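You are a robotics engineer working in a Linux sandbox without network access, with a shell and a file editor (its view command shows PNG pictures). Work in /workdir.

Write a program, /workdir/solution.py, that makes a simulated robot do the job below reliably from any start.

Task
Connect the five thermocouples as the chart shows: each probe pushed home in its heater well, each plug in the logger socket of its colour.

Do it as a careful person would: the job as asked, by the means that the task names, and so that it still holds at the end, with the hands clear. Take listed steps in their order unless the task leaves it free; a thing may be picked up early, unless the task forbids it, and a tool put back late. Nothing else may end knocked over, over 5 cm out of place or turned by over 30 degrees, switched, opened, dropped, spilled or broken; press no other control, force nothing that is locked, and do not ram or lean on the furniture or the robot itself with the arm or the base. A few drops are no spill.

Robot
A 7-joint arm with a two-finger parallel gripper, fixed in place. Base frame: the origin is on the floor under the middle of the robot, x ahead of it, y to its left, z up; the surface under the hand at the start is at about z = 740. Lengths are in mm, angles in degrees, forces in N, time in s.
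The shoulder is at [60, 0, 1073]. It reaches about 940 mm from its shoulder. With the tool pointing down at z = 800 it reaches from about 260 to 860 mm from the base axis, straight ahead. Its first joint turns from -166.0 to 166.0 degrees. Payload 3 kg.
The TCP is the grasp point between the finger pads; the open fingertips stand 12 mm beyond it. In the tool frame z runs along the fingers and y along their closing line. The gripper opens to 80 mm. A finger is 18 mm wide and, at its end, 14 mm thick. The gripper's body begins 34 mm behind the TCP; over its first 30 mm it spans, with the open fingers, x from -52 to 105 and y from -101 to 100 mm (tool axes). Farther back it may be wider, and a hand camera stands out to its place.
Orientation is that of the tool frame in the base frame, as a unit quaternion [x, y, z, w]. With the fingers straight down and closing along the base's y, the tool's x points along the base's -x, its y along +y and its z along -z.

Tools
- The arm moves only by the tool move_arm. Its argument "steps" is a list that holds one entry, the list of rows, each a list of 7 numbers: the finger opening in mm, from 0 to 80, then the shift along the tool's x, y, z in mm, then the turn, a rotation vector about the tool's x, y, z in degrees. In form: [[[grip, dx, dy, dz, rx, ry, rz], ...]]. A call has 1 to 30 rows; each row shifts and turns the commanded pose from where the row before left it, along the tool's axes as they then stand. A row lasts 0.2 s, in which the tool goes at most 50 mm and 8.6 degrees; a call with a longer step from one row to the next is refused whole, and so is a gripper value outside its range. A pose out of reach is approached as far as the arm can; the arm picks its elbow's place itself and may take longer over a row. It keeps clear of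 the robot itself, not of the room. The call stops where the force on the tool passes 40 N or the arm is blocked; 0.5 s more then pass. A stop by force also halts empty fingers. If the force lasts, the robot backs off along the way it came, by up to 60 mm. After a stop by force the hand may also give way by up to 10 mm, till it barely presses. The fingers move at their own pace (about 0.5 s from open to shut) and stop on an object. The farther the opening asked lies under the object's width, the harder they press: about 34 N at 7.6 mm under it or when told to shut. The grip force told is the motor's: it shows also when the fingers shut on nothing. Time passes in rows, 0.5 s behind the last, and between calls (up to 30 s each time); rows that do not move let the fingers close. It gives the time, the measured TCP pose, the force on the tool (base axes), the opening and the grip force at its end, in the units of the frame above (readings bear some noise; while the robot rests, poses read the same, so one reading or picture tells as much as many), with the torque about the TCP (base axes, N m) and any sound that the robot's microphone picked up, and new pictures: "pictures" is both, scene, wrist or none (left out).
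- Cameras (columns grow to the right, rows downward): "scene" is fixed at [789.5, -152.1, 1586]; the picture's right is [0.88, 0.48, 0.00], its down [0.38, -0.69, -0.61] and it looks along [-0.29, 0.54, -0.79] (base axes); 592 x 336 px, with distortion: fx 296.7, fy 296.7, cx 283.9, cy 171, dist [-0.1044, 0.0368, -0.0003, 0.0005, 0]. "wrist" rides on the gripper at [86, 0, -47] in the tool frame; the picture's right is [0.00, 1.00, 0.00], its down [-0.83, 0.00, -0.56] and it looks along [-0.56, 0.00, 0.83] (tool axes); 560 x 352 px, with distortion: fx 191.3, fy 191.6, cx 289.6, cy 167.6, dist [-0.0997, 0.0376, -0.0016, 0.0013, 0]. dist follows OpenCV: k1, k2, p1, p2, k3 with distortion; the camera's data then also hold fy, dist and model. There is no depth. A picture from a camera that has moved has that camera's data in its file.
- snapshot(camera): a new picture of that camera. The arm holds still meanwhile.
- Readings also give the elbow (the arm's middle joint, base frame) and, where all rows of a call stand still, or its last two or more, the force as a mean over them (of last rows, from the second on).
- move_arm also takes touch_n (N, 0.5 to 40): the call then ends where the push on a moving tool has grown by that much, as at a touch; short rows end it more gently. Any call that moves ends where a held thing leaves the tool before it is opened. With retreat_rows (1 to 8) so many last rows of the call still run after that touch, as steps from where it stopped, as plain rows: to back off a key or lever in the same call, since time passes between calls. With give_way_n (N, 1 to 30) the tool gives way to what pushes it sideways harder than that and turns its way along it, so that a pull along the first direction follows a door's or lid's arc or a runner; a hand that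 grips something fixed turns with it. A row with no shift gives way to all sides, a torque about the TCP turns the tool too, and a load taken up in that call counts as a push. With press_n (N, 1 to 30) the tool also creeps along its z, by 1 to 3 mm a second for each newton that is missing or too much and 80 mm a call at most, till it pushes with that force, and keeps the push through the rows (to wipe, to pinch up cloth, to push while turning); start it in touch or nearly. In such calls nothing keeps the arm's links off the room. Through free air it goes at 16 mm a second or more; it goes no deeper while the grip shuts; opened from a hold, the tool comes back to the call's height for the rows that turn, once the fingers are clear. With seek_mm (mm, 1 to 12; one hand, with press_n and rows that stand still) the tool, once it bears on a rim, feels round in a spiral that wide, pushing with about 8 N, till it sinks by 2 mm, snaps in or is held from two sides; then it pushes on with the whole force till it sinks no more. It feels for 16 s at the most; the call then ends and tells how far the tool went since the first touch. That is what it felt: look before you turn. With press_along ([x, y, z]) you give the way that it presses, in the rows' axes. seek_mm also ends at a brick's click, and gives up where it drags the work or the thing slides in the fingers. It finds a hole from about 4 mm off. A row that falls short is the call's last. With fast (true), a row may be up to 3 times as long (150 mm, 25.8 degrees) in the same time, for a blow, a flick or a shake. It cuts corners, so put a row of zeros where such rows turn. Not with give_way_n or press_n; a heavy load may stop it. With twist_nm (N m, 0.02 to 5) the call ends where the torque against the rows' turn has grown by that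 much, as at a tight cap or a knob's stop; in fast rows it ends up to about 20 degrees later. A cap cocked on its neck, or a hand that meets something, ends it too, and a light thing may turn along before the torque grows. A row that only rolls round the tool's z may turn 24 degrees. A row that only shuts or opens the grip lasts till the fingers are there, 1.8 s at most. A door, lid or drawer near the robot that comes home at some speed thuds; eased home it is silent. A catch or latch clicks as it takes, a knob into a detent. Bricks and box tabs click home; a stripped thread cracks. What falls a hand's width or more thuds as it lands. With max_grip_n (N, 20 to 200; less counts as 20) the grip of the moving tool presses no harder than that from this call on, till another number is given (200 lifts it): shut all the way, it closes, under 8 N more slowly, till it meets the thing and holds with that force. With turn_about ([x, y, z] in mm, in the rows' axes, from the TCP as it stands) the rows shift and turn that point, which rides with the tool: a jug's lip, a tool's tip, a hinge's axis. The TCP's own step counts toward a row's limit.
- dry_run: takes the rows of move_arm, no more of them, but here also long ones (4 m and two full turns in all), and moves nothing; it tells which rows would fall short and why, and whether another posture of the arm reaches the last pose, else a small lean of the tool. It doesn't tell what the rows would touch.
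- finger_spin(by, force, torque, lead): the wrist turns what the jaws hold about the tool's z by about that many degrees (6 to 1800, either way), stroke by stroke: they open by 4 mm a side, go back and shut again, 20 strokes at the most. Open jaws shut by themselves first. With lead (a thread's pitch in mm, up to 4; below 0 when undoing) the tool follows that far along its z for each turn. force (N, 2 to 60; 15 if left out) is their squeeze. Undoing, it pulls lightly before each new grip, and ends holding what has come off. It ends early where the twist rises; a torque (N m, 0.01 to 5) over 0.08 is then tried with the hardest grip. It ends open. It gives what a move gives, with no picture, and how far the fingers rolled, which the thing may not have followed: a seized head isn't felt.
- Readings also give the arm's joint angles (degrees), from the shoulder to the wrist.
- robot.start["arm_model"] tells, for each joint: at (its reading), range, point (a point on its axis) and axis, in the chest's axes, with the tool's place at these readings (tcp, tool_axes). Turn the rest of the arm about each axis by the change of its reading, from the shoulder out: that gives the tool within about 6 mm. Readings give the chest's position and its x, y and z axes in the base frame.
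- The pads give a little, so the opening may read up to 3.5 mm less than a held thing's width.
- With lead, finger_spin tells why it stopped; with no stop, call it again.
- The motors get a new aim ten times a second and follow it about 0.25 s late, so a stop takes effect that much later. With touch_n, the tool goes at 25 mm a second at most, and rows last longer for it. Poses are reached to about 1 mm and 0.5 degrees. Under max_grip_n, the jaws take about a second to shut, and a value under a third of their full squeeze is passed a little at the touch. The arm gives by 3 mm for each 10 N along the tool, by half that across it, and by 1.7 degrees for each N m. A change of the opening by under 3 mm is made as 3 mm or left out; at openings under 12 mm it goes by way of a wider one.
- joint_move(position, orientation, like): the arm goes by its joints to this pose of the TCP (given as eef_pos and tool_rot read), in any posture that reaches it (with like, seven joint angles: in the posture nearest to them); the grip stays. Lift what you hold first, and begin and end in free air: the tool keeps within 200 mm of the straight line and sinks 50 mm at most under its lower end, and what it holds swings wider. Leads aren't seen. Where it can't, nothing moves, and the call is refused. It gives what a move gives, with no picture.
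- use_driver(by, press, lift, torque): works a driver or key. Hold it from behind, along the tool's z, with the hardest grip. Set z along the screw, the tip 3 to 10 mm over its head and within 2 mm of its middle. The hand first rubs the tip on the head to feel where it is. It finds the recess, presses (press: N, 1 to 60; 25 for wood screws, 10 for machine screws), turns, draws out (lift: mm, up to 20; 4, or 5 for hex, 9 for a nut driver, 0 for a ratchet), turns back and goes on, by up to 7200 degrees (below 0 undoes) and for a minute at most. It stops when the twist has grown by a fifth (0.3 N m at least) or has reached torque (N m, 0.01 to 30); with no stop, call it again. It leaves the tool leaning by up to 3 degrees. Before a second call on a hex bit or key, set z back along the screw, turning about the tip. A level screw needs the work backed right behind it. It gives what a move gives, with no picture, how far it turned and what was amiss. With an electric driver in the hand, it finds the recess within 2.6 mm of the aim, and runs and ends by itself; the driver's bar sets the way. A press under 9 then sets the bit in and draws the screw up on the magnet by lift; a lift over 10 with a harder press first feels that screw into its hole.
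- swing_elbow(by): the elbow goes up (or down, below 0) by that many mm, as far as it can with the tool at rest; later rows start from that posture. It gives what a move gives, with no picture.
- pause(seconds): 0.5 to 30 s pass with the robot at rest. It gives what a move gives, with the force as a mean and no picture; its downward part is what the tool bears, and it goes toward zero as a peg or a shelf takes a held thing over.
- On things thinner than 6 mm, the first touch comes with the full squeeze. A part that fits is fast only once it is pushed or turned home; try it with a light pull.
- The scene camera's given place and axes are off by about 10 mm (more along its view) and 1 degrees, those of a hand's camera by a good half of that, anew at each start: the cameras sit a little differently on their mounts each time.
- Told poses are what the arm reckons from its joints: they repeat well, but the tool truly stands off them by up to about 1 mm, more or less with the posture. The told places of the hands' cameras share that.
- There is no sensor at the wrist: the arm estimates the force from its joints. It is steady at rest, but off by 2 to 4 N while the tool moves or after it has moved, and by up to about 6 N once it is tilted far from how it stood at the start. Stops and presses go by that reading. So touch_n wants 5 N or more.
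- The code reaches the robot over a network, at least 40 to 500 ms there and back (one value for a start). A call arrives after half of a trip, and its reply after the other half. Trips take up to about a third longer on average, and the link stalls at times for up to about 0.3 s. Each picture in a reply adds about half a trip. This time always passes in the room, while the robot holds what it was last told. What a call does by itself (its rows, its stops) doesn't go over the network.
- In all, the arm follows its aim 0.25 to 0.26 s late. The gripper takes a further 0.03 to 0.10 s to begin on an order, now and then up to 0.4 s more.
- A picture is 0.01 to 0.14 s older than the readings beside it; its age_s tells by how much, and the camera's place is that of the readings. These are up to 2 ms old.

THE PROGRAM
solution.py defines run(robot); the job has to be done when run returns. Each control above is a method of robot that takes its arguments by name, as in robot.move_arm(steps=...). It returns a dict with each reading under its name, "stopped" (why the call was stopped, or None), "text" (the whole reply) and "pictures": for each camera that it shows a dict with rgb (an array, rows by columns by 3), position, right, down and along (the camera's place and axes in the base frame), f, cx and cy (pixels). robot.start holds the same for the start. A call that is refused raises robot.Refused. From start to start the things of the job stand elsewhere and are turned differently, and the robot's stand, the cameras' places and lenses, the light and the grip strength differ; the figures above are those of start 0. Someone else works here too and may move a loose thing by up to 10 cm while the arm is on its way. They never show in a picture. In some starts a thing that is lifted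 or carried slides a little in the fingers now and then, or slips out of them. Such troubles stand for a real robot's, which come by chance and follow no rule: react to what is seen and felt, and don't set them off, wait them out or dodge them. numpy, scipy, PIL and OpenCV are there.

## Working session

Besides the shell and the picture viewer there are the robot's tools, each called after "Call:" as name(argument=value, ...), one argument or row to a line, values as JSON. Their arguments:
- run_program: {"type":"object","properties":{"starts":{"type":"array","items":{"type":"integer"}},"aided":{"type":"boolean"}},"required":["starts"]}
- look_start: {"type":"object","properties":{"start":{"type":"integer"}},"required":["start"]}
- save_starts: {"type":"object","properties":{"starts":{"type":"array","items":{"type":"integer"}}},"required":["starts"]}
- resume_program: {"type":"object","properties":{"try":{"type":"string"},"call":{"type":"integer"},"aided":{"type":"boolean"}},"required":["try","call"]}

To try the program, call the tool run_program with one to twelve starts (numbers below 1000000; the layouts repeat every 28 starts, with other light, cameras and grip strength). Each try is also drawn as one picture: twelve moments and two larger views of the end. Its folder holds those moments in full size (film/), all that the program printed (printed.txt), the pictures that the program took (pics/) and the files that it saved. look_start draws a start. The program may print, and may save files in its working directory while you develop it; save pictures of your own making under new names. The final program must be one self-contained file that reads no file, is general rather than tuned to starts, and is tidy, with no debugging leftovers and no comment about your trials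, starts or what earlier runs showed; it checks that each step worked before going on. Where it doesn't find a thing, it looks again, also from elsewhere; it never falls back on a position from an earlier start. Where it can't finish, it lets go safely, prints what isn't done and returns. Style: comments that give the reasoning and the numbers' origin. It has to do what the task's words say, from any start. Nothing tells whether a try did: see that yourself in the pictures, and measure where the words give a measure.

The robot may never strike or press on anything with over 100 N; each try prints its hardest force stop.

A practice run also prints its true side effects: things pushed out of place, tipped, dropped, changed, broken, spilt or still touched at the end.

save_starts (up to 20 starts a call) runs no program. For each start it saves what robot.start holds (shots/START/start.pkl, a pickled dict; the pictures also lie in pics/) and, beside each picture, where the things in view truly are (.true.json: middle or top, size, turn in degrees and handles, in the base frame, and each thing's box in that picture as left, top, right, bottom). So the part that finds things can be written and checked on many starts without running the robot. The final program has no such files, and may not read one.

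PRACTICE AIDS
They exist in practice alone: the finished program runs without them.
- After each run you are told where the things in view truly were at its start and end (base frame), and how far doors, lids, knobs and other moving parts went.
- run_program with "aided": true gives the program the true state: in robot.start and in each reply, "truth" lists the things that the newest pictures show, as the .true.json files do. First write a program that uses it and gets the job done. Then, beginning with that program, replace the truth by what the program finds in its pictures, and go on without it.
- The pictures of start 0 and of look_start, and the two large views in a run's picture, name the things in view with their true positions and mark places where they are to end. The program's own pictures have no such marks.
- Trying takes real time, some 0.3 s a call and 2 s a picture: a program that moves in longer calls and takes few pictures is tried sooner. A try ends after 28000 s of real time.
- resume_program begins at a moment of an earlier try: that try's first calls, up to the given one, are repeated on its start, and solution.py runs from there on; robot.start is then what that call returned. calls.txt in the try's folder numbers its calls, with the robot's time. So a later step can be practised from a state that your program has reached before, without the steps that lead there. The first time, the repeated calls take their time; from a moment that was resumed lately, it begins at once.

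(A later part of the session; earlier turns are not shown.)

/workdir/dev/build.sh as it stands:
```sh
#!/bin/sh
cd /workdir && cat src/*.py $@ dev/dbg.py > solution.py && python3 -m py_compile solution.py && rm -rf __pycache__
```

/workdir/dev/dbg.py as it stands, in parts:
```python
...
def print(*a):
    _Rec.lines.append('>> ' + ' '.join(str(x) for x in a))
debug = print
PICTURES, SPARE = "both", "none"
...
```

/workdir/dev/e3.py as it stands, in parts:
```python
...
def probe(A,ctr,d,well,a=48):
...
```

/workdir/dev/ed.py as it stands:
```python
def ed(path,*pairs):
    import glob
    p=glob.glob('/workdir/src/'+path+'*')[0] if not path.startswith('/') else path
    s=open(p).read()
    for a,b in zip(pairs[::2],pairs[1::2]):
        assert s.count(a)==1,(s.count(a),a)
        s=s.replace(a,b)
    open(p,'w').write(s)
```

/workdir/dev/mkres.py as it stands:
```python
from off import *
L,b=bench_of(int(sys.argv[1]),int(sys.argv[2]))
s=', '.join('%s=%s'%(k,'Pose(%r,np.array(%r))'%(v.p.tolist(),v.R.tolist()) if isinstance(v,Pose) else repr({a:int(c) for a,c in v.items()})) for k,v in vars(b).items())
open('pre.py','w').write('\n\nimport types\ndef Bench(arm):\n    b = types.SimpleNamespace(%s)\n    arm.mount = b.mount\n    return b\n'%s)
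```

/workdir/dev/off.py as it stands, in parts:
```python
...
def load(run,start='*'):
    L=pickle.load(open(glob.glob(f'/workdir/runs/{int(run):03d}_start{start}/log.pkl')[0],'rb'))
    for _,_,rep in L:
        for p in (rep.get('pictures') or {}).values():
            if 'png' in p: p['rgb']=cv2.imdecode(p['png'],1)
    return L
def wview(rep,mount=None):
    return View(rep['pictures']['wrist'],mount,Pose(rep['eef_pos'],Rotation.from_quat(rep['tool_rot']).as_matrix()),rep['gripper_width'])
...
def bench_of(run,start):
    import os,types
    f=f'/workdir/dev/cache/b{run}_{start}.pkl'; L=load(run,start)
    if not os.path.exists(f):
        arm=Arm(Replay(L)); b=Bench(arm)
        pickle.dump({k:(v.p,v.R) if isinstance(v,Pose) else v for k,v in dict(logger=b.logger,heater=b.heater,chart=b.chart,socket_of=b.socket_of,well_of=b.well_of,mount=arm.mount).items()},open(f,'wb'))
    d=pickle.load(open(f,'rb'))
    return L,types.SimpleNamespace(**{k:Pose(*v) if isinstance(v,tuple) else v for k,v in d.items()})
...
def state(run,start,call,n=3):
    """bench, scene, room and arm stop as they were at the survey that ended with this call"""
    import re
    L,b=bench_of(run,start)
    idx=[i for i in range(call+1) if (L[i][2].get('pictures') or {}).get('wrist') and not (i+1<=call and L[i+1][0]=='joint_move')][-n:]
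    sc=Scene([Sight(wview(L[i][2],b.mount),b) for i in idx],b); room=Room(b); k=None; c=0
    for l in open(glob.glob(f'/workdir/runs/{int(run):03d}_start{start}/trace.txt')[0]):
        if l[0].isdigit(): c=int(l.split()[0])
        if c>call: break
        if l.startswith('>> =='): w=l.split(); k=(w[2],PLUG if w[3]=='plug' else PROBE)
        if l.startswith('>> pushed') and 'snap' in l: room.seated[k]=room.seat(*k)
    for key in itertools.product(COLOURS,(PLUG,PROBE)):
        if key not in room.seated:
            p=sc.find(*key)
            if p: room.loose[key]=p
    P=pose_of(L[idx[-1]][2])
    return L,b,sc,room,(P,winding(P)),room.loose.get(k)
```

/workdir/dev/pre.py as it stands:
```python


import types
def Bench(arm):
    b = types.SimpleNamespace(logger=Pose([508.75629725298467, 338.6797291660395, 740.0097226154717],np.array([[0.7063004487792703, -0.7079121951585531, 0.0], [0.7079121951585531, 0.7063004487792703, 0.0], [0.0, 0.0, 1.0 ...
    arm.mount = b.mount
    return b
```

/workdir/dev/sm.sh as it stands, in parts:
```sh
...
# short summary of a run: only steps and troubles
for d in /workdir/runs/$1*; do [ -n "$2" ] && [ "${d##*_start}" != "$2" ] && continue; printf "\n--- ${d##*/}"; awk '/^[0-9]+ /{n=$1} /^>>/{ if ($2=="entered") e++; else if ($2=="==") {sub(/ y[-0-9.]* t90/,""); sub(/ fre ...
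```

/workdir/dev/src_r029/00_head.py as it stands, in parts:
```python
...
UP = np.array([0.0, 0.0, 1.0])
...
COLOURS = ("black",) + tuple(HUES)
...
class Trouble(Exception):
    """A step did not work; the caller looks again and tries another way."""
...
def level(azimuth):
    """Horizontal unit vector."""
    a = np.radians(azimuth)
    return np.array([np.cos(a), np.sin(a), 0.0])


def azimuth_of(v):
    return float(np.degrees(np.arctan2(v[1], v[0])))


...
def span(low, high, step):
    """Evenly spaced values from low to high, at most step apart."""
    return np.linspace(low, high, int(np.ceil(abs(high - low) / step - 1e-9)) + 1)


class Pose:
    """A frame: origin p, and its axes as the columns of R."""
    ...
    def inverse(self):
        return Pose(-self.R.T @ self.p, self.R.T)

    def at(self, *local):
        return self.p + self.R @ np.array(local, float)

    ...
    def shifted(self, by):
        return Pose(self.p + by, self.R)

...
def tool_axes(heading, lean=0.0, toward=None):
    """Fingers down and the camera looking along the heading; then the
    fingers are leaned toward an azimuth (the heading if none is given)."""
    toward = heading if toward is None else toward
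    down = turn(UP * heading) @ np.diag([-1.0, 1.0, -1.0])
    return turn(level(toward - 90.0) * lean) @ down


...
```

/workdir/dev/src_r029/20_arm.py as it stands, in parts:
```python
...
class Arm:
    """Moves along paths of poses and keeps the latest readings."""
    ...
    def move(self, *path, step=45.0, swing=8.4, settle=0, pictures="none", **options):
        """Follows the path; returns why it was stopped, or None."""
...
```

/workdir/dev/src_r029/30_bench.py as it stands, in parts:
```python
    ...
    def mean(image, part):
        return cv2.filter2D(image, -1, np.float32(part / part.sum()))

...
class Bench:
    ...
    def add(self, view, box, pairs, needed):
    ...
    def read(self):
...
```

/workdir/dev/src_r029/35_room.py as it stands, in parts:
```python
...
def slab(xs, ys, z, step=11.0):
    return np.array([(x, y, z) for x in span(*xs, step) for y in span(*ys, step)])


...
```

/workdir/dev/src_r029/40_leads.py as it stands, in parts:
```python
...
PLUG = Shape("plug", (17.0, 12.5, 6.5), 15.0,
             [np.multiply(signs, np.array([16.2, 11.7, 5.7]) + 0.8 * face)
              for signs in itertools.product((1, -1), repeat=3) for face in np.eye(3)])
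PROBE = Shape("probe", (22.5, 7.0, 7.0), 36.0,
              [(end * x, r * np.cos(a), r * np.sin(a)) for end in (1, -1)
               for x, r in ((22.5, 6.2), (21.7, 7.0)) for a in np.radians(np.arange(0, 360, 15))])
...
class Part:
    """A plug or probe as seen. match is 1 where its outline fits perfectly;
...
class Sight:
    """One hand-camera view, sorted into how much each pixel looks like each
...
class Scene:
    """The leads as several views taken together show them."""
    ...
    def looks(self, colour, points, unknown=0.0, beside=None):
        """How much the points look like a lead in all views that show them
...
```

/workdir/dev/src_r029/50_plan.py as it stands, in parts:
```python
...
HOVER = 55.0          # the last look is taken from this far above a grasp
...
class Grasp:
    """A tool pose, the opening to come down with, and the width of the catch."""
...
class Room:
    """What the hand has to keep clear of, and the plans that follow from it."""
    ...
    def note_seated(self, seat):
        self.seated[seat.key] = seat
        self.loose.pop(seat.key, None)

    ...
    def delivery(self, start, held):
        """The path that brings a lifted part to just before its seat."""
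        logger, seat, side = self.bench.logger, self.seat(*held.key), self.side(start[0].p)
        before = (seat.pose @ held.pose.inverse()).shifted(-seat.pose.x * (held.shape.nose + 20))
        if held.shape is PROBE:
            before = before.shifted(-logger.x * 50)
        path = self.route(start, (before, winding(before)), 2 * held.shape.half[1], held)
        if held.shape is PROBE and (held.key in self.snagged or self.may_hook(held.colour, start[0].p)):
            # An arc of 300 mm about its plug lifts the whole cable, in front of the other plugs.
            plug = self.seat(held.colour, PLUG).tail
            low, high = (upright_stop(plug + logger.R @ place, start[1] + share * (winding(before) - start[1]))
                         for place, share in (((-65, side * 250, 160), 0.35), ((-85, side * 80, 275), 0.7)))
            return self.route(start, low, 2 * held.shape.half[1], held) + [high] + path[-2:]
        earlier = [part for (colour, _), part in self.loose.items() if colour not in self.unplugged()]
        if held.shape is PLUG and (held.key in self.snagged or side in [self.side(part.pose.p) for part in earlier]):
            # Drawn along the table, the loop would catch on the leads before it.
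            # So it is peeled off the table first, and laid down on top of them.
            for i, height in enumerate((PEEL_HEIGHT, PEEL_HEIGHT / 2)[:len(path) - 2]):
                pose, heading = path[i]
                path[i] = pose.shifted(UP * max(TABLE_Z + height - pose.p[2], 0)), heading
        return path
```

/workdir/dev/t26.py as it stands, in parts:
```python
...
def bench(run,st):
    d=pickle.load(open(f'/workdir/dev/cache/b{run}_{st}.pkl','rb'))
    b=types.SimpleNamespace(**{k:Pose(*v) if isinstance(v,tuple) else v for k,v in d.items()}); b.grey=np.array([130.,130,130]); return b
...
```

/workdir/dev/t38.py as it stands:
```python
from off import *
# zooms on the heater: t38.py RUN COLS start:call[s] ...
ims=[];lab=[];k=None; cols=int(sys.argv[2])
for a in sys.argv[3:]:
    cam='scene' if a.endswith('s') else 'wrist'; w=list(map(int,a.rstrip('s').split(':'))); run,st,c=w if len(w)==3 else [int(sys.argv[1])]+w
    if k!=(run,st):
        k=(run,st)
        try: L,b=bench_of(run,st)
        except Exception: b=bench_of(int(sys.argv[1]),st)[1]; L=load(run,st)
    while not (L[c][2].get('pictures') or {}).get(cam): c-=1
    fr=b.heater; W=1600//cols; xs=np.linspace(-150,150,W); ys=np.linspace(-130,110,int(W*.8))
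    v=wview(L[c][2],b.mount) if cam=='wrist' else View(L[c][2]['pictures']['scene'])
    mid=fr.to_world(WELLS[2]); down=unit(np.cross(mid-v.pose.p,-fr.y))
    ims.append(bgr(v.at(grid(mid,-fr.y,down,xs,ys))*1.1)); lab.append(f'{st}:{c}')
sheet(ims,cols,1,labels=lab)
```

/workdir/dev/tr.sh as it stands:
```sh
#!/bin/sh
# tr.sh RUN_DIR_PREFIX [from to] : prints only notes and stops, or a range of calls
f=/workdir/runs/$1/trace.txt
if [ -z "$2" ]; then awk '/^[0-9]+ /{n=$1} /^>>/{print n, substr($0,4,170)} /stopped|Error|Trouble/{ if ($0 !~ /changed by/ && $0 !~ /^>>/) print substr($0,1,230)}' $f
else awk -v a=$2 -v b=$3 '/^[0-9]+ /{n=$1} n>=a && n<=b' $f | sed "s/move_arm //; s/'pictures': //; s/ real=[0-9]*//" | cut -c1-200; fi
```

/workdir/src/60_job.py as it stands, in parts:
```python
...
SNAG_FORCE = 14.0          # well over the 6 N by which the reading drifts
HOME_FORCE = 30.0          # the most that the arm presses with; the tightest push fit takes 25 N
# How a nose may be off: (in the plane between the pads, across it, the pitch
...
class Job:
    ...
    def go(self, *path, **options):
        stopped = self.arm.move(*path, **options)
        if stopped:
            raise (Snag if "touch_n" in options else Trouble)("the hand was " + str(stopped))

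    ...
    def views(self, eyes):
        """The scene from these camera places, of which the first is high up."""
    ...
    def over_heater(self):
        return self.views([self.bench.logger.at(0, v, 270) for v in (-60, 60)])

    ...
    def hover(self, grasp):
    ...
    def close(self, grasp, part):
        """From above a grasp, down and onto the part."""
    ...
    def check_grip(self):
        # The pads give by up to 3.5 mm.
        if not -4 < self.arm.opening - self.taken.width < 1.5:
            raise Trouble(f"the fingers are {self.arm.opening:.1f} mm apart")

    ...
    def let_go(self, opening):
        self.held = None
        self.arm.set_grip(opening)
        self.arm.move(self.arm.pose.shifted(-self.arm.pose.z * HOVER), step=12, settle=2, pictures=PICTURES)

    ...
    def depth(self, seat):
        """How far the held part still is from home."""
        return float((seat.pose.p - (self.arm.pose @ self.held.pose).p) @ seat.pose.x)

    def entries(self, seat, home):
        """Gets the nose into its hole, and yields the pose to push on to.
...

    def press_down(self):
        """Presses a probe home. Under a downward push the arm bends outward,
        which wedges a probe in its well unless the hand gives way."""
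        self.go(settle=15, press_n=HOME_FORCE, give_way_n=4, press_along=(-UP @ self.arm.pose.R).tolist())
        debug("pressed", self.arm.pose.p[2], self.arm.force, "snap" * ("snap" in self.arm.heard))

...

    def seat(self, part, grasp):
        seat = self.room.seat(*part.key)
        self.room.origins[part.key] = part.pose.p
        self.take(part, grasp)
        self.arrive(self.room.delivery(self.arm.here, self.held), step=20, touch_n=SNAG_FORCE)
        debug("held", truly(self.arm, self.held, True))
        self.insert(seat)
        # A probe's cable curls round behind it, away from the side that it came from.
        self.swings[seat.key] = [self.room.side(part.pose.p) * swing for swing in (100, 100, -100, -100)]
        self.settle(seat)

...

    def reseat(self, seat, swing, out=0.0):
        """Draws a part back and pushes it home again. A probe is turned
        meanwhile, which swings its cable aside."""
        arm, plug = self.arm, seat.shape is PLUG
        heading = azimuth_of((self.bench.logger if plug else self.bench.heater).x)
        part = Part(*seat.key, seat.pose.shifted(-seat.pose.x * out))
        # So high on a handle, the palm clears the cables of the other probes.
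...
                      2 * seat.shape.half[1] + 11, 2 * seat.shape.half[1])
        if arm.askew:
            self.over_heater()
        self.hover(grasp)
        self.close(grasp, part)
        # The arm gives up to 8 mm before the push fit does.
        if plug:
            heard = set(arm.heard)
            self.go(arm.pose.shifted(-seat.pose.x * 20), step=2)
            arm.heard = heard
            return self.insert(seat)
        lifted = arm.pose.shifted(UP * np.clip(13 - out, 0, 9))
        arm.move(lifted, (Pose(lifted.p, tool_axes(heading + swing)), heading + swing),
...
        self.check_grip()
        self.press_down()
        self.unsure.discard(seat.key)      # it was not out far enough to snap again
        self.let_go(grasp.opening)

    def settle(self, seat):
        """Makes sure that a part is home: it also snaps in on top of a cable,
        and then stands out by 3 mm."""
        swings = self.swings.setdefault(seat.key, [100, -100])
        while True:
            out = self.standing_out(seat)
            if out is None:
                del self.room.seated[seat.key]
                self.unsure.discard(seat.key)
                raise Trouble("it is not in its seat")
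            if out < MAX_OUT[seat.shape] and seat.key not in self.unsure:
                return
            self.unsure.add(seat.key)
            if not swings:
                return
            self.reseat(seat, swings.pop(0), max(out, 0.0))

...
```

View /workdir/v/a.png

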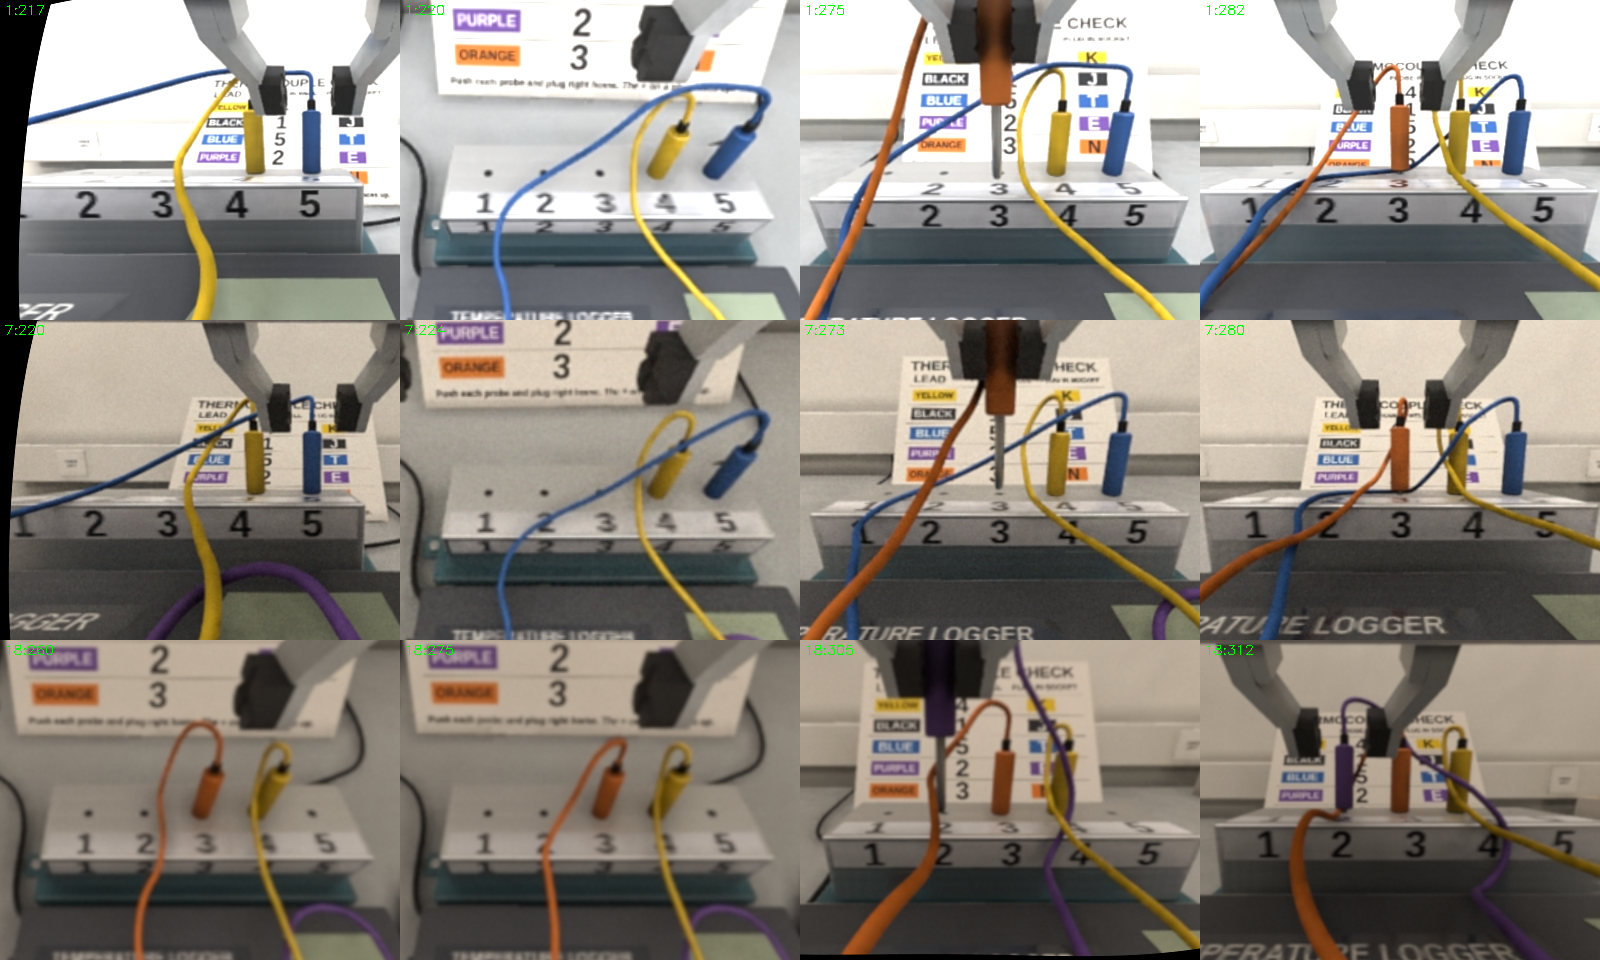

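```bash
cd /workdir/dev; grep -n "CABLE_LENGTH =" ../src/*.py; grep -n "    def looks" -A14 ../src/40_leads.py | cut -d- -f2-; cat > t39.py <<'EOF'
from off import *
for d in sorted(glob.glob('/workdir/runs/02[279]_start*')):
    run,st=int(d.split('/')[-1][:3]),int(d.split('start')[1]); L,b=bench_of(run,st); room=Room(b); b.grey=np.array([150.,150,150])
    n=0; near=None; views=None; seated=[]; cur=None; wait=False
    for l in open(d+'/trace.txt'):
        w=l.split()
        if l[0].isdigit(): n=int(w[0])
        elif l.startswith('>> well'): views=(near,n-1,n)
        elif l.startswith('>> ==') : cur=w[2] if w[3]=='probe' else None
        elif l.startswith('>> pushed') and cur and cur not in seated: wait=True
        elif l.startswith('>> out'):
            near=n
            if wait and 'T[' in l:
                wait=False; true=-int(l.split('T[')[1].split()[0]); s=''
                if views and seated:
                    sc=Scene([Sight(wview(L[i][2],b.mount),b) for i in views[::-1] if (L[i][2].get('pictures') or {}).get('wrist')],b)
                    foot=room.seat(cur,PROBE).pose.at(22.5,0,0)
                    P=np.concatenate([slab((-50,20),(-20,20),z,1.5) for z in span(2,80,1.5)])
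                    for c in seated:
                        Q=P[sc.looks(c,foot+P@b.heater.R.T)>.33]
                        if len(Q)<10: continue
                        r=np.hypot(Q[:,0],Q[:,1]); k=Q[r<r.min()+3].mean(0); C=Q[(abs(Q[:,1])<3)&(Q[:,0]<0)]
                        if np.hypot(*k[:2])<16 or len(C): s+=' %s r%.0f %s%s'%(c[:3],np.hypot(*k[:2]),k.round().astype(int).tolist(),' crosses x%.0f z%.0f'%tuple(C.mean(0)[::2]) if len(C) else '')
                if s or true>1: print(f'{run}:{st}:{n}',cur[:3],'PINCH' if true>1 else 'ok',s.replace(', ',','))
                seated.append(cur); views=None
EOF
timeout 570 python3 t39.py
```

```text
../src/40_leads.py:13:CABLE_RADIUS, CABLE_LENGTH = 1.75, 400.0
216:    def looks(self, colour, points, unknown=0.0, beside=None):
        """How much the points look like a lead in all views that show them
        (beside a box, if one is given). One view tells no depth, so above the
        table it takes two."""
        values = np.array([s.sample(colour, s.view.pixels(points)) for s in self.sights])
        if beside is not None:
            eyes = [s.view.pose.p for s in self.sights]
            values[np.isfinite([beside.depth(eye, points - eye, 2.0) for eye in eyes])] = np.nan
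        count = np.isfinite(values).sum(0)
        mean = np.nansum(np.sqrt(np.abs(values)), 0) / np.maximum(count, 1)
        return np.where(count > (points[..., 2] > TABLE_Z + 9), mean ** 2, unknown)

    def spots(self, colour, shape, height):
        """Poses of the most likely bodies lying level at this height."""
        step, logger = 2.0, self.bench.logger
22:11:338 ora ok  yel r14 [-5,-13,40] blu r44 [-42,-12,9] crosses x-48 z13
22:11:422 bla PINCH  pur r14 [-4,-13,3] crosses x-49 z2
22:17:258 ora PINCH  yel r14 [-5,-14,44]
22:17:305 pur ok  ora r10 [1,-10,5]
22:20:262 ora PINCH  yel r14 [-5,-14,43]
22:20:309 pur ok  ora r14 [1,-14,5]
22:20:332 bla PINCH 
22:21:413 yel ok  blu r20 [-10,-18,58] crosses x-34 z55
22:22:224 ora PINCH  yel r12 [-5,-11,43]
22:22:295 bla PINCH  pur r7 [1,-7,3] crosses x-43 z4
22:23:248 blu PINCH 
22:9:279 ora ok  blu r42 [-39,-14,15] crosses x-48 z21
22:9:344 bla PINCH  pur r7 [-1,-7,3] crosses x-45 z4
27:0:234 ora ok  yel r13 [-4,-13,41] blu r43 [-41,-13,7] crosses x-49 z13
27:1:235 pur ok  blu r26 [-26,-3,10] crosses x-33 z16
27:1:279 bla PINCH 
27:1:349 ora PINCH  yel r16 [-4,-16,40] crosses x-49 z55 blu r16 [-15,-5,3] crosses x-30 z11 pur r24 [-16,18,14] crosses x-44 z16
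27:12:260 ora ok  yel r13 [-5,-13,42] blu r43 [-42,-12,5] crosses x-49 z12
27:2:290 ora ok  yel r14 [-6,-12,42] blu r44 [-42,-13,5] crosses x-49 z12
27:26:238 ora ok  yel r14 [-6,-13,42] blu r46 [-44,-14,9] crosses x-50 z12
27:27:372 bla PINCH 
27:3:280 ora ok  yel r14 [-5,-14,44]
27:8:456 ora ok  yel r13 [-6,-12,39] blu r25 [-21,-12,15] crosses x-35 z24
29:1:282 ora PINCH  yel r14 [-5,-14,41] blu r6 [-3,-5,60] crosses x-11 z62
29:13:238 ora ok  yel r14 [-6,-13,41] blu r46 [-45,-10,4] crosses x-49 z8
29:13:333 bla ok  pur r8 [-2,-7,3] crosses x-47 z3
29:18:227 ora PINCH 
29:18:313 pur PINCH  ora r17 [-15,-9,13] crosses x-43 z39
29:18:413 bla PINCH 
29:27:338 ora PINCH  blu r40 [-38,-11,5] crosses x-48 z15
29:27:402 bla PINCH 
29:4:289 ora ok  blu r52 [-49,-17,8] crosses x-50 z2
29:4:370 bla ok  pur r8 [-1,-8,3] crosses x-44 z4
29:7:280 ora PINCH  blu r12 [-11,-4,27] crosses x-18 z31
29:7:333 pur ok  blu r9 [-8,-4,2] crosses x-15 z5 ora r16 [2,-16,3]
29:8:291 ora ok  blu r18 [-16,-8,15] crosses x-27 z23
29:8:314 pur ok  blu r43 [-40,-16,18] crosses x-49 z7
```

```bash
cd /workdir/dev; grep -n "self.snagged = " -B4 -A3 ../src/50_plan.py | cut -c1-130; cat > p1.py <<'EOF'
from ed import ed
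import re
f='/workdir/src/50_plan.py'; s=open(f).read()
m=re.search(r'^ *self.snagged = .*\n',s,flags=re.M); col=m.group(0).index('#')
s=s[:m.end()]+'        self.overhung = set()'.ljust(col-2)+'  # probes with a cable across the way to their wells\n'+s[m.end():]
m=re.search(r'^HOVER\b.*\n',s,flags=re.M)
s=s[:m.end()]+'LOOP_HEIGHT = 88.0         # the cables of seated probes arch up to 80 mm above the heater\n'+s[m.end():]
open(f,'w').write(s)
ed('50','''            before = before.shifted(-logger.x * 50)
''','''            before = before.shifted(-logger.x * 50 + UP * (LOOP_HEIGHT - 20) * (held.key in self.overhung))
''')
f='/workdir/src/60_job.py'; s=open(f).read()
a=s.index('    def press_down(self):'); b=s.index('    def seat(self, part, grasp):')
s=s[:a]+'''    def press_down(self, force):
        """Presses a probe home. Under a downward push the arm bends outward,
        which wedges a probe in its well unless the hand gives way."""
        self.arm.move(settle=11, press_n=force, give_way_n=4, press_along=(-UP @ self.arm.pose.R).tolist())
        debug("pressed", self.arm.pose.p[2], self.arm.force, "snap" * ("snap" in self.arm.heard))

    def push(self, home, seat):
        """Pushes the held part on till it snaps home and lets go; False if it jams."""
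        arm = self.arm
        beyond = home.shifted(seat.pose.x * 24)      # the arm gives up to 21 mm under the full push
        bears = arm.move(beyond, step=1.5, touch_n=FIRST_PUSH, pictures=SPARE)
        short = self.depth(seat)
        debug("pushed", round(short, 1), (self.arm.force @ seat.pose.R).round(1), "snap" * ("snap" in arm.heard))
        # A probe also snaps in on top of a cable, 3.5 mm short.
        on_cable = seat.shape is PROBE and "snap" in arm.heard and 2.6 < short < 5.5
        if seat.shape is PLUG:
            # It may snap in a millimetre short, so it gets the full force in any case.
            arm.move(beyond, step=1.5, touch_n=FULL_PUSH + 3)
            debug("pushed", round(self.depth(seat), 1), (self.arm.force @ seat.pose.R).round(1), "snap" * ("snap" in arm.heard))
        elif bears:
            # No harder than it takes, as a weak grip slides down the handle.
            for force in (FIRST_PUSH, FULL_PUSH):
                if "snap" not in arm.heard and self.depth(seat) > -2:
                    self.press_down(force)
        if "snap" not in arm.heard and self.depth(seat) > 5:
            return False
        self.unsure.discard(seat.key)
        if "snap" not in arm.heard or on_cable:
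            self.unsure.add(seat.key)
        self.room.note_seated(seat)
        self.let_go(2 * seat.shape.half[1] + 9)
        return True

    def insert(self, seat):
        home, nose = seat.pose @ self.held.pose.inverse(), seat.shape.nose
        before = home.shifted(-seat.pose.x * (nose + 14))
        path = [before]
        if seat.key in self.room.overhung:
            # A cable that the tip pushed ahead would end up under the handle, so it comes down behind them.
            path = [home.shifted(self.bench.heater.x * 8 + UP * (nose + height)) for height in (LOOP_HEIGHT, 6)]
        self.go(*path, step=10, touch_n=SNAG_FORCE, pictures=PICTURES)
        self.arm.heard.discard("snap")
        if not any(self.push(aim, seat) for aim in itertools.islice(self.entries(seat, home), 3)):
            self.arm.move(self.arm.pose.shifted(-seat.pose.x * nose), before, step=4)
            raise Trouble("it does not go in")

'''+s[b:]
a=s.index('    def reseat(self'); b=s.index('    def settle(self')
s=s[:a]+'''    def reseat(self, seat, swing, out=0.0):
        """Draws a part back and pushes it home again. With a swing, a probe is
        turned meanwhile, which moves its own cable aside; without, it is taken
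        right out, so that the cable of another one can spring back."""
        arm, plug = self.arm, seat.shape is PLUG
        heading = azimuth_of((self.bench.logger if plug else self.bench.heater).x)
        part = Part(*seat.key, seat.pose.shifted(-seat.pose.x * out))
        # So high on a handle, the palm clears the cables of the other probes.
        grasp = Grasp(Pose(part.pose.p + UP * (7 if plug else 18), tool_axes(heading)),
                      2 * seat.shape.half[1] + 11, 2 * seat.shape.half[1])
        if arm.askew:
            self.over_heater()
        self.hover(grasp)
        self.close(grasp, part)
        if plug or not swing:
            heard = set(arm.heard)
            # The arm gives up to 8 mm before the push fit does.
            if plug:
                self.go(arm.pose.shifted(-seat.pose.x * 20), step=2)
            else:
                self.go(arm.pose.shifted(UP * (PROBE.nose + 12 - out)), step=2.5, give_way_n=8)
                self.room.overhung.add(seat.key)
            arm.heard = heard
            del self.room.seated[seat.key]
            return self.insert(seat)
        lifted = arm.pose.shifted(UP * np.clip(13 - out, 0, 9))
        arm.move(lifted, (Pose(lifted.p, tool_axes(heading + swing)), heading + swing),
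                 step=2, swing=6, twist_nm=1.0, settle=2, pictures=SPARE)
        self.check_grip()
        self.press_down(FULL_PUSH)
        self.unsure.discard(seat.key)      # it was not out far enough to snap again
        self.let_go(grasp.opening)

'''+s[b:]
open(f,'w').write(s)
ed('60','HOME_FORCE = 30.0          # the most that the arm presses with; the tightest push fit takes 25 N',
'FIRST_PUSH, FULL_PUSH = 22.0, 30.0     # enough for most push fits, and for the tightest, which take 25 N')
EOF
python3 p1.py
cat > x2.py <<'EOF'


def run(robot):
    job = Job(Arm(robot))
    for c in COLOURS: job.room.note_seated(job.room.seat(c, PLUG))
    for c in DONE: job.room.note_seated(job.room.seat(c, PROBE))
    seat = job.room.seat(DONE[-1], PROBE)
    job.swings[seat.key] = [0, 0]
    job.settle(seat)
    job.over_heater()
EOF
python3 mkres.py 29 1; echo "DONE = ['yellow', 'blue', 'orange']" >> pre.py; ./build.sh dev/pre.py dev/x2.py && echo built
```

```text
109-        self.bench = bench
110-        self.fixed = list(fixtures(bench).values())
111-        self.loose, self.seated = {}, {}       # Parts by (colour, shape)
112-        self.origins = {}                      # from where each part was last carried to its seat
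113:        self.snagged = set()
114-
115-    def seat(self, colour, shape):
116-        """The part as it sits when it is home."""
builtTraceback (most recent call last):
  File "/workdir/dev/p1.py", line 4, in <module>
    m=re.search(r'^ *self.snagged = .*\n',s,flags=re.M); col=m.group(0).index('#')
                                                             ~~~~~~~~~~~~~~~~^^^^^
ValueError: substring not found
```

Call:
resume_program(
  try="029_start1",
  call=293,
  aided=true,
)

```text
start 1: the program ran to its end; ended at 852 s after 1 calls; force stops 0; side effects: none; picture: runs/030_start1/film.png
truly, at the start (base frame, mm): yellow thermocouple lead middle [569.0, 83.0, 742.0]; thermocouple plug middle [610.0, 213.0, 746.0], turned -27.0 degrees; thermocouple probe middle [652.0, 198.0, 747.0], turned -27.0 degrees; black thermocouple lead middle [151.0, 481.0, 741.0]; thermocouple plug middle [271.0, 547.0, 746.0], turned -52.0 degrees; thermocouple probe middle [247.0, 585.0, 747.0], turned -52.0 degrees; blue thermocouple lead middle [99.0, 676.0, 742.0]; thermocouple plug middle [200.0, 766.0, 746.0], turned -39.0 degrees; thermocouple probe middle [169.0, 798.0, 747.0], turned -39.0 degrees; purple thermocouple lead middle [533.0, 274.0, 742.0]; thermocouple plug middle [623.0, 376.0, 746.0], turned -50.0 degrees; thermocouple probe middle [655.0, 345.0, 747.0], turned -50.0 degrees; orange thermocouple lead middle [246.0, 667.0, 742.0]; thermocouple plug middle [339.0, 769.0, 746.0], turned -29.0 degrees; thermocouple probe middle [303.0, 795.0, 747.0], turned -29.0 degrees
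truly, at the end (base frame, mm): yellow thermocouple lead middle [427.0, 443.0, 813.0]; thermocouple probe middle [527.0, 510.0, 837.0], turned 136.0 degrees; black thermocouple lead middle [218.0, 404.0, 745.0]; blue thermocouple lead middle [396.0, 500.0, 805.0]; thermocouple plug middle [392.0, 435.0, 776.0], turned -45.0 degrees; thermocouple probe middle [560.0, 473.0, 835.0], turned -149.0 degrees; purple thermocouple lead middle [473.0, 274.0, 747.0]; thermocouple plug middle [425.0, 401.0, 776.0], turned -45.0 degrees; thermocouple probe middle [654.0, 345.0, 747.0], turned -52.0 degrees; orange thermocouple lead middle [323.0, 458.0, 756.0]; thermocouple plug middle [458.0, 368.0, 776.0], turned -45.0 degrees; thermocouple probe middle [297.0, 683.0, 747.0], turned 7.0 degrees; wiring chart middle [728.0, 711.0, 873.0], turned -47.0 degrees
CRASH ing_out
    sight = self.sight()
  File "solution.py", line 1499, in sight
    return Sight(self.arm.view(), self.bench)
  File "solution.py", line 828, in __init__
    rgb = view.rgb / bench.grey
                     ^^^^^^^^^^
AttributeError: 'types.SimpleNamespace' object has no attribute 'grey'

 real 2
```

```bash
cd /workdir/dev; ./tr.sh 030_start1 | cut -c1-120; grep -E "give_way_n': 8|14.0}" ../runs/030_start1/trace.txt | sed 's/move_arm.* p=/p=/; s/q=.*\]//'
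```

```text
AttributeError: 'types.SimpleNamespace' object has no attribute 'grey'
```

```bash
cd /workdir/dev; sed -i "s/col=m.group(0).index('#')/col=47/" p1.py; python3 p1.py && sed -i 's/arm.mount = b.mount/arm.mount = b.mount; b.grey = np.full(3, 150.0)/' mkres.py && sed -i 's/^    job.settle(seat)/    job.views([job.bench.logger.at(-60, 0, 300)]); job.settle(seat)/' x2.py && python3 mkres.py 29 18 && echo "DONE = ['yellow', 'orange', 'purple']" >> pre.py && ./build.sh dev/pre.py dev/x2.py && echo built; grep -c overhung ../solution.py; ./tr.sh 029_start7 | awk '$1>=333' | grep -vE " (held|hover|inspect|entered|pressed) " | sed 's/  */ /g; s/\. / /g; s/ free 200.0//; s/: the force on.*//' | cut -c1-100 | head -50; ./tr.sh 029_start1 251 253 | cut -c1-150
```

```text
built
4
333 out 0.2 T[0 1 2] y75.0 t0
335 well black purple 0 False
338 == black probe [ -2 143 21.] 86 0.77 free 97.0 T[ 0 -1 1] y81.0 t65
343 shift [ 0 280 7.] 0.0 w 14.0
358 == black probe [ -8 203 7.] 70 0.87 free 186.0 T[ 2 -2 0] y-155.0 t90
363 shift [ 0 280 7.] 0.0 w 14.0
376 == black probe [ -7 223 7.] 76 0.89 T[ 2 -2 0] y-148.0 t90
381 shift [ 0 280 7.] 0.0 w 14.0
394 == black probe [ -6 225 7.] 76 0.88 T[ 1 -2 0] y-149.0 t90
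399 shift [ 0 280 7.] 0.0 w 14.0
412 == black probe [ -6 226 7.] 76 0.89 T[ 2 -2 0] y-149.0 t90
417 shift [ 0 280 7.] 0.0 w 14.0
430 == black probe [ -6 227 7.] 76 0.88 T[ 1 -2 0] y-149.0 t90
435 shift [ 0 280 7.] 0.0 w 14.0
447 well black purple 0 False
450 == black probe [ -4 228 3.] 75 0.88 T[1 0 4] y-150.0 t90
455 shift [ 0 280 7.] 0.0 w 14.0
468 == black probe [ -5 230 7.] 76 0.88 T[ 1 -2 0] y-148.0 t90
473 shift [ 0 280 7.] 0.0 w 14.0
488 == black probe [ -5 229 4.] 77 0.89 T[1 0 3] y-148.0 t90
493 shift [ 0 280 7.] 0.0 w 14.0
506 == black probe [ -3 230 3.] 78 0.89 T[2 0 3] y-148.0 t90
511 shift [ 0 280 7.] 0.0 w 14.0
524 == black probe [ -4 231 7.] 78 0.88 T[ 1 -2 0] y-148.0 t90
529 shift [ 0 280 7.] 0.0 w 14.0
542 == black probe [ -6 227 7.] 76 0.89 T[ 1 -2 0] y-149.0 t90
547 shift [ 0 280 7.] 0.0 w 14.0
563 out -1.2 T[0 1 3] y132.0 t0
564 out 3.2 T[-3 0 2] y-96.0 t0
575 out 3.5 T[-4 0 2] y22.0 t0
586 out 2.8 T[-3 1 1] y-78.0 t1
595 out 4.0 T[-4 1 1] y-175.0 t1
597 well black purple 0 False
602 == black probe [ -6 224 7.] 79 0.89 T[ 1 -1 0] y-146.0 t90
607 shift [ 0 280 7.] 0.0 w 14.0
620 == black probe [ -8 236 7.] 73 0.89 T[ 1 -2 0] y-152.0 t90
625 shift [ 0 280 7.] 0.0 w 14.0
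638 == black probe [ -7 238 7.] 74 0.89 T[ 1 -2 0] y-151.0 t90
643 shift [ 0 280 7.] 0.0 w 14.0
656 == black probe [ -5 238 7.] 74 0.89 T[ 2 -2 0] y-151.0 t90
661 shift [ 0 280 7.] 0.0 w 14.0
674 == black probe [ -6 239 7.] 75 0.89 T[ 2 -2 0] y-150.0 t90
679 shift [ 0 280 7.] 0.0 w 14.0
692 == black probe [ -6 240 7.] 75 0.89 T[ 1 -1 0] y-150.0 t90
697 shift [ 0 280 7.] 0.0 w 14.0
709 well black purple 0 False
712 == black probe [ -6 240 7.] 75 0.89 T[ 1 -1 0] y-150.0 t90
717 shift [ 0 280 7.] 0.0 w 14.0
732 == black probe [ -5 241 4.] 75 0.9 T[1 0 4] y-150.0 t90
737 shift [ 0 280 7.] 0.0 w 14.0
251 n=20 {'touch_n': 14.0} t=733.4 p=[291.2, 476.7, 900.8] F=[1.1, -1.4, -1.4] w=12.7 q=[163, -76, -90, 128, -82, 76, -141]  
252 n=20 {'touch_n': 14.0} t=734.2 p=[291.6, 476.9, 900.5] F=[-0.1, -1.7, 0.4] w=12.7 q=[163, -75, -91, 128, -82, 76, -140]  
253 n=5 {'both', 'touch_n': 14.0} t=735.1 p=[292.3, 476.5, 900.8] F=[0.3, -0.5, 1.0] w=12.7 q=[163, -74, -91, 128, -81, 75, -140]  
>> orange probe: the arm fell short
```

```bash
cd /workdir/dev; rm -f ../v/a.png; python3 mp.py 29 3 1.0 7:336 7:392 7:408; ./tr.sh 029_start7 | awk '$1>=745 && $1<760' | grep -E "==|shift" | cut -c1-100; grep -n "def resting_places" -A34 ../src/50_plan.py | cut -d- -f2-
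```

```text
750 == black probe [ -4. 246.   7.] 80 0.89 free 200.0 T[ 1 -2  0] y-146.0 t90
207:    def resting_places(self, part, scene):
        """Free places to lay a part where it is handy, the cheapest first.
        Costs are in mm of carrying."""
        logger, solids, swept = self.bench.logger, self.solids(part), self.swept()
        key = (part.colour, PROBE if part.shape is PLUG else PLUG)
        anchor = (self.seated.get(key) or self.loose.get(key) or part).tail
        # A probe's cable goes along with it; half of a plug's stays where it lies.
        clutter = cKDTree(self.clutter(scene, [c for c in COLOURS if c != part.colour or part.shape is PLUG]))
        places = grid(logger.at(0, 0, part.shape.half[2]), logger.x, logger.y,
                      span(-120, 160, 20), span(-440, 440, 20)).reshape(-1, 3)
        carried = np.linalg.norm(places - part.pose.p, axis=1)
        if part.shape is PLUG:
            extra = 0.3 * np.linalg.norm(places - logger.at(-70, 0, 0), axis=1)
        else:
            # Its cable should not come to lie on a lead that has yet to be moved.
            later, bend = cKDTree(self.clutter(scene, self.unplugged())), anchor - 50 * logger.x
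            extra = 200 * np.any([later.query(places + t * (bend - places))[0] < 12 for t in span(0, 1, 0.07)], 0)
            # One that got lost on its way goes back to its own side, not across the other cables.
            extra += 400 * (self.side(self.origins.get(part.key, part.pose.p)) * logger.to_local(places)[:, 1] < 0)
        choices = []
        for change in span(-180, 165, 15):
            way = level(azimuth_of(part.pose.x) + change)
            reach = np.linalg.norm(places - 60 * way - anchor, axis=1)
            gap = np.min([clutter.query(places + k * way)[0] for k in (-15, 0, 15)]
                         + [box.distance(places + k * way) for box in solids for k in (-25, 0, 40)], 0)
            cost = carried + extra + abs(change) + 10 * np.maximum(38 - gap, 0)
            if part.shape is PROBE:
                # Spare cable bulges out behind the probe, and should stay on the table.
                bulge = logger.to_local(places - 60 * way)[:, 0] - (CABLE_LENGTH - 90 - reach) / 2
                cost += (2 * np.maximum(TABLE_EDGE - bulge, 0)
                         + 4 * sum(np.maximum(SWEEP_GAP - swept.query(places + k * way)[0], 0) for k in (0, 55)))
            choices += [(cost[i], i, change)
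                        for i in np.flatnonzero((gap > 16) & (reach < CABLE_LENGTH - 90) & (carried > 35))]
        for _, i, change in sorted(choices):
            laid = Part(part.colour, part.shape, upright(places[i], azimuth_of(part.pose.x) + change))
```

View /workdir/v/a.png

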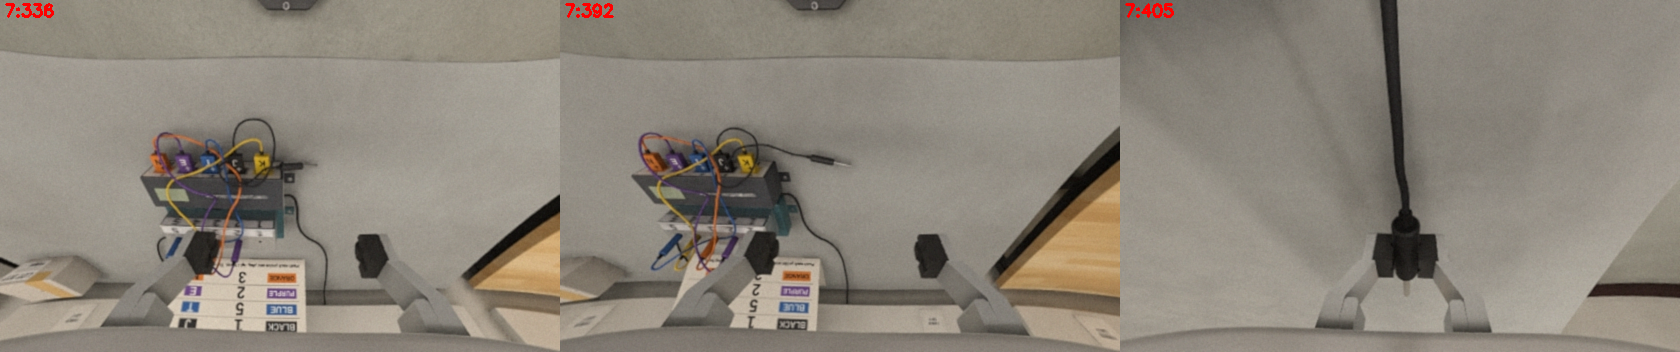

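Call:
resume_program(
  try="029_start18",
  call=313,
  aided=true,
)

```text
start 18: the program ran to its end; ended at 1097 s after 34 calls; force stops 0; side effects: none; picture: runs/031_start18/film.png
truly, at the start (base frame, mm): yellow thermocouple lead middle [689.0, 169.0, 744.0]; thermocouple plug middle [804.0, 241.0, 746.0], turned -67.0 degrees; thermocouple probe middle [826.0, 203.0, 747.0], turned -68.0 degrees; black thermocouple lead middle [272.0, 442.0, 742.0]; thermocouple plug middle [389.0, 511.0, 746.0], turned -50.0 degrees; thermocouple probe middle [365.0, 548.0, 747.0], turned -50.0 degrees; blue thermocouple lead middle [433.0, 617.0, 742.0]; thermocouple plug middle [533.0, 708.0, 746.0], turned -12.0 degrees; thermocouple probe middle [491.0, 722.0, 747.0], turned -12.0 degrees; purple thermocouple lead middle [666.0, 184.0, 744.0]; thermocouple plug middle [724.0, 309.0, 746.0], turned -33.0 degrees; thermocouple probe middle [763.0, 287.0, 747.0], turned -36.0 degrees; orange thermocouple lead middle [299.0, 591.0, 742.0]; thermocouple plug middle [404.0, 677.0, 746.0], turned -42.0 degrees; thermocouple probe middle [375.0, 710.0, 747.0], turned -42.0 degrees
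truly, at the end (base frame, mm): yellow thermocouple lead middle [562.0, 374.0, 811.0]; thermocouple plug middle [467.0, 430.0, 776.0], turned -45.0 degrees; thermocouple probe middle [668.0, 439.0, 837.0], turned 138.0 degrees; black thermocouple lead middle [368.0, 323.0, 745.0]; thermocouple plug middle [500.0, 397.0, 776.0], turned -45.0 degrees; thermocouple probe middle [276.0, 470.0, 747.0], turned 35.0 degrees; blue thermocouple lead middle [439.0, 463.0, 750.0]; thermocouple plug middle [533.0, 364.0, 776.0], turned -45.0 degrees; thermocouple probe middle [469.0, 678.0, 747.0], turned 13.0 degrees; purple thermocouple lead middle [600.0, 410.0, 835.0]; thermocouple plug middle [567.0, 331.0, 776.0], turned -45.0 degrees; thermocouple probe middle [609.0, 499.0, 840.0], turned -106.0 degrees; orange thermocouple lead middle [572.0, 410.0, 822.0]; thermocouple plug middle [600.0, 297.0, 776.0], turned -45.0 degrees; thermocouple probe middle [638.0, 469.0, 837.0], turned -15.0 degrees; wiring chart middle [849.0, 662.0, 873.0], turned -46.0 degrees
>> out 3.2 T[-3  1  1] y-106.0 t0 real 424
```

```bash
cd /workdir/dev; ./tr.sh 031_start18 | cut -c1-120; grep -E "give_way_n': 8|14.0}" ../runs/031_start18/trace.txt | sed 's/move_arm.* p=/p=/; s/q=.*\]//'
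```

```text
4 out 2.8 T[-3  0  0] y-105.0 t1
12 entered 0 0 20.3 [-1.6 -0.6  0.1]
13 pushed 3.3 [-1.6  1.  -2.4] 
14 pressed 871.4 [-3.  -3.3 22.4] 
15 pressed 871.2 [-1.7 -2.  29.4] 
18 out 3.2 T[-3  1  1] y-106.0 t0
26 entered 0 0 20.7 [-1.4  0.2 -1.8]
27 pushed 3.1 [-1.3  2.1  0.1] 
28 pressed 872.2 [-3.4 -2.5 22.2] 
29 pressed 871.7 [-4.5 -2.3 30. ] 
32 out 3.2 T[-3  1  1] y-106.0 t0
9 p=[609.4, 497.7, 917.5] F=[-0.1, -0.7, -2.5] w=12.7  pop 
10 p=[613.9, 504.2, 911.0] F=[-1.2, -0.6, -2.4] w=12.7   
23 p=[608.6, 497.4, 917.9] F=[-1.4, 0.4, -3.2] w=12.7   
24 p=[614.2, 504.6, 913.3] F=[-2.5, -1.0, -1.6] w=12.7   
```

```bash
cd /workdir/dev; rm -f ../v/a.png; python3 t38.py 29 3 31:18:4 31:18:5 31:18:10 31:18:18 31:18:33 31:18:34
```

```text
(no output)
```

View /workdir/v/a.png

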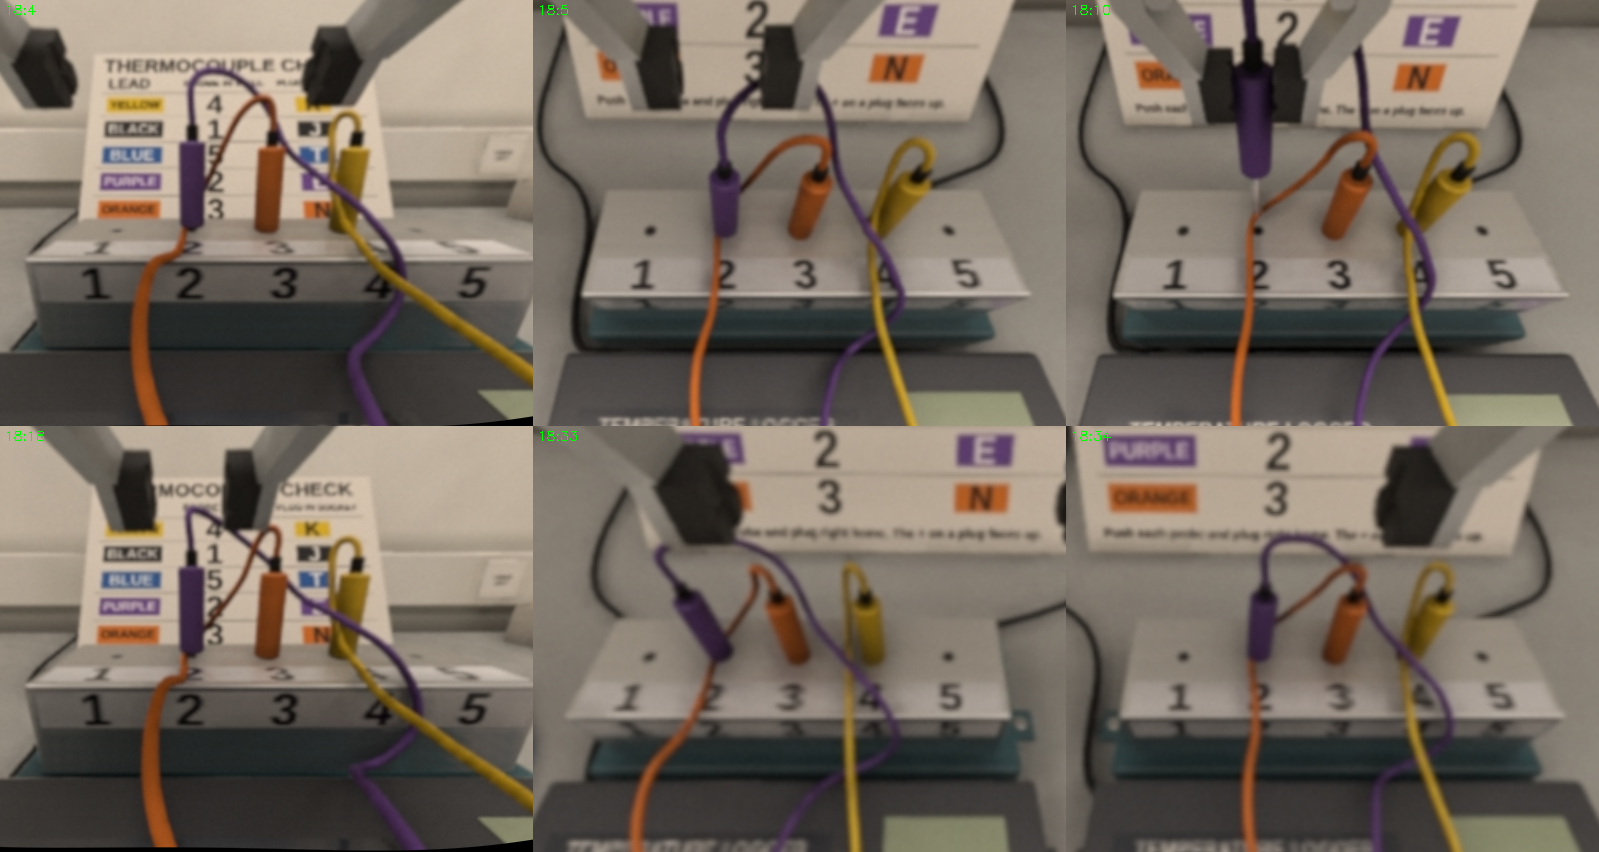

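```bash
cd /workdir/dev; cat > p1.py <<'EOF'
from ed import ed
ed('60','''                self.go(arm.pose.shifted(UP * (PROBE.nose + 12 - out)), step=2.5, give_way_n=8)
                self.room.overhung.add(seat.key)
''','''                self.rake(seat)
''','''        turned meanwhile, which moves its own cable aside; without, it is taken
        right out, so that the cable of another one can spring back."""''','''        turned meanwhile, which moves its own cable aside; without, it rakes
        away what lies round its well."""''',
'''    def reseat(self''','''    def rake(self, seat):
        """Draws the held probe out and leads its tip round the well, just
        above the block. A cable stays about where it is pushed."""
        heater = self.bench.heater
        middle = (seat.pose @ self.held.pose.inverse()).shifted(UP * (PROBE.nose + 2))
        self.go(middle, step=2.5, settle=2, give_way_n=8)
        # At 22 mm the handle still clears the next probe.
        spiral = [middle.shifted(heater.R @ level(angle) * 22 * min(angle / 180, 1)) for angle in span(0, 540, 30)]
        self.arm.move(*spiral, middle, step=12, touch_n=9, pictures=PICTURES)
        self.room.overhung.discard(seat.key)

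    def reseat(self''')
EOF
python3 p1.py; ./build.sh dev/pre.py dev/x2.py && echo built
```

```text
built
```

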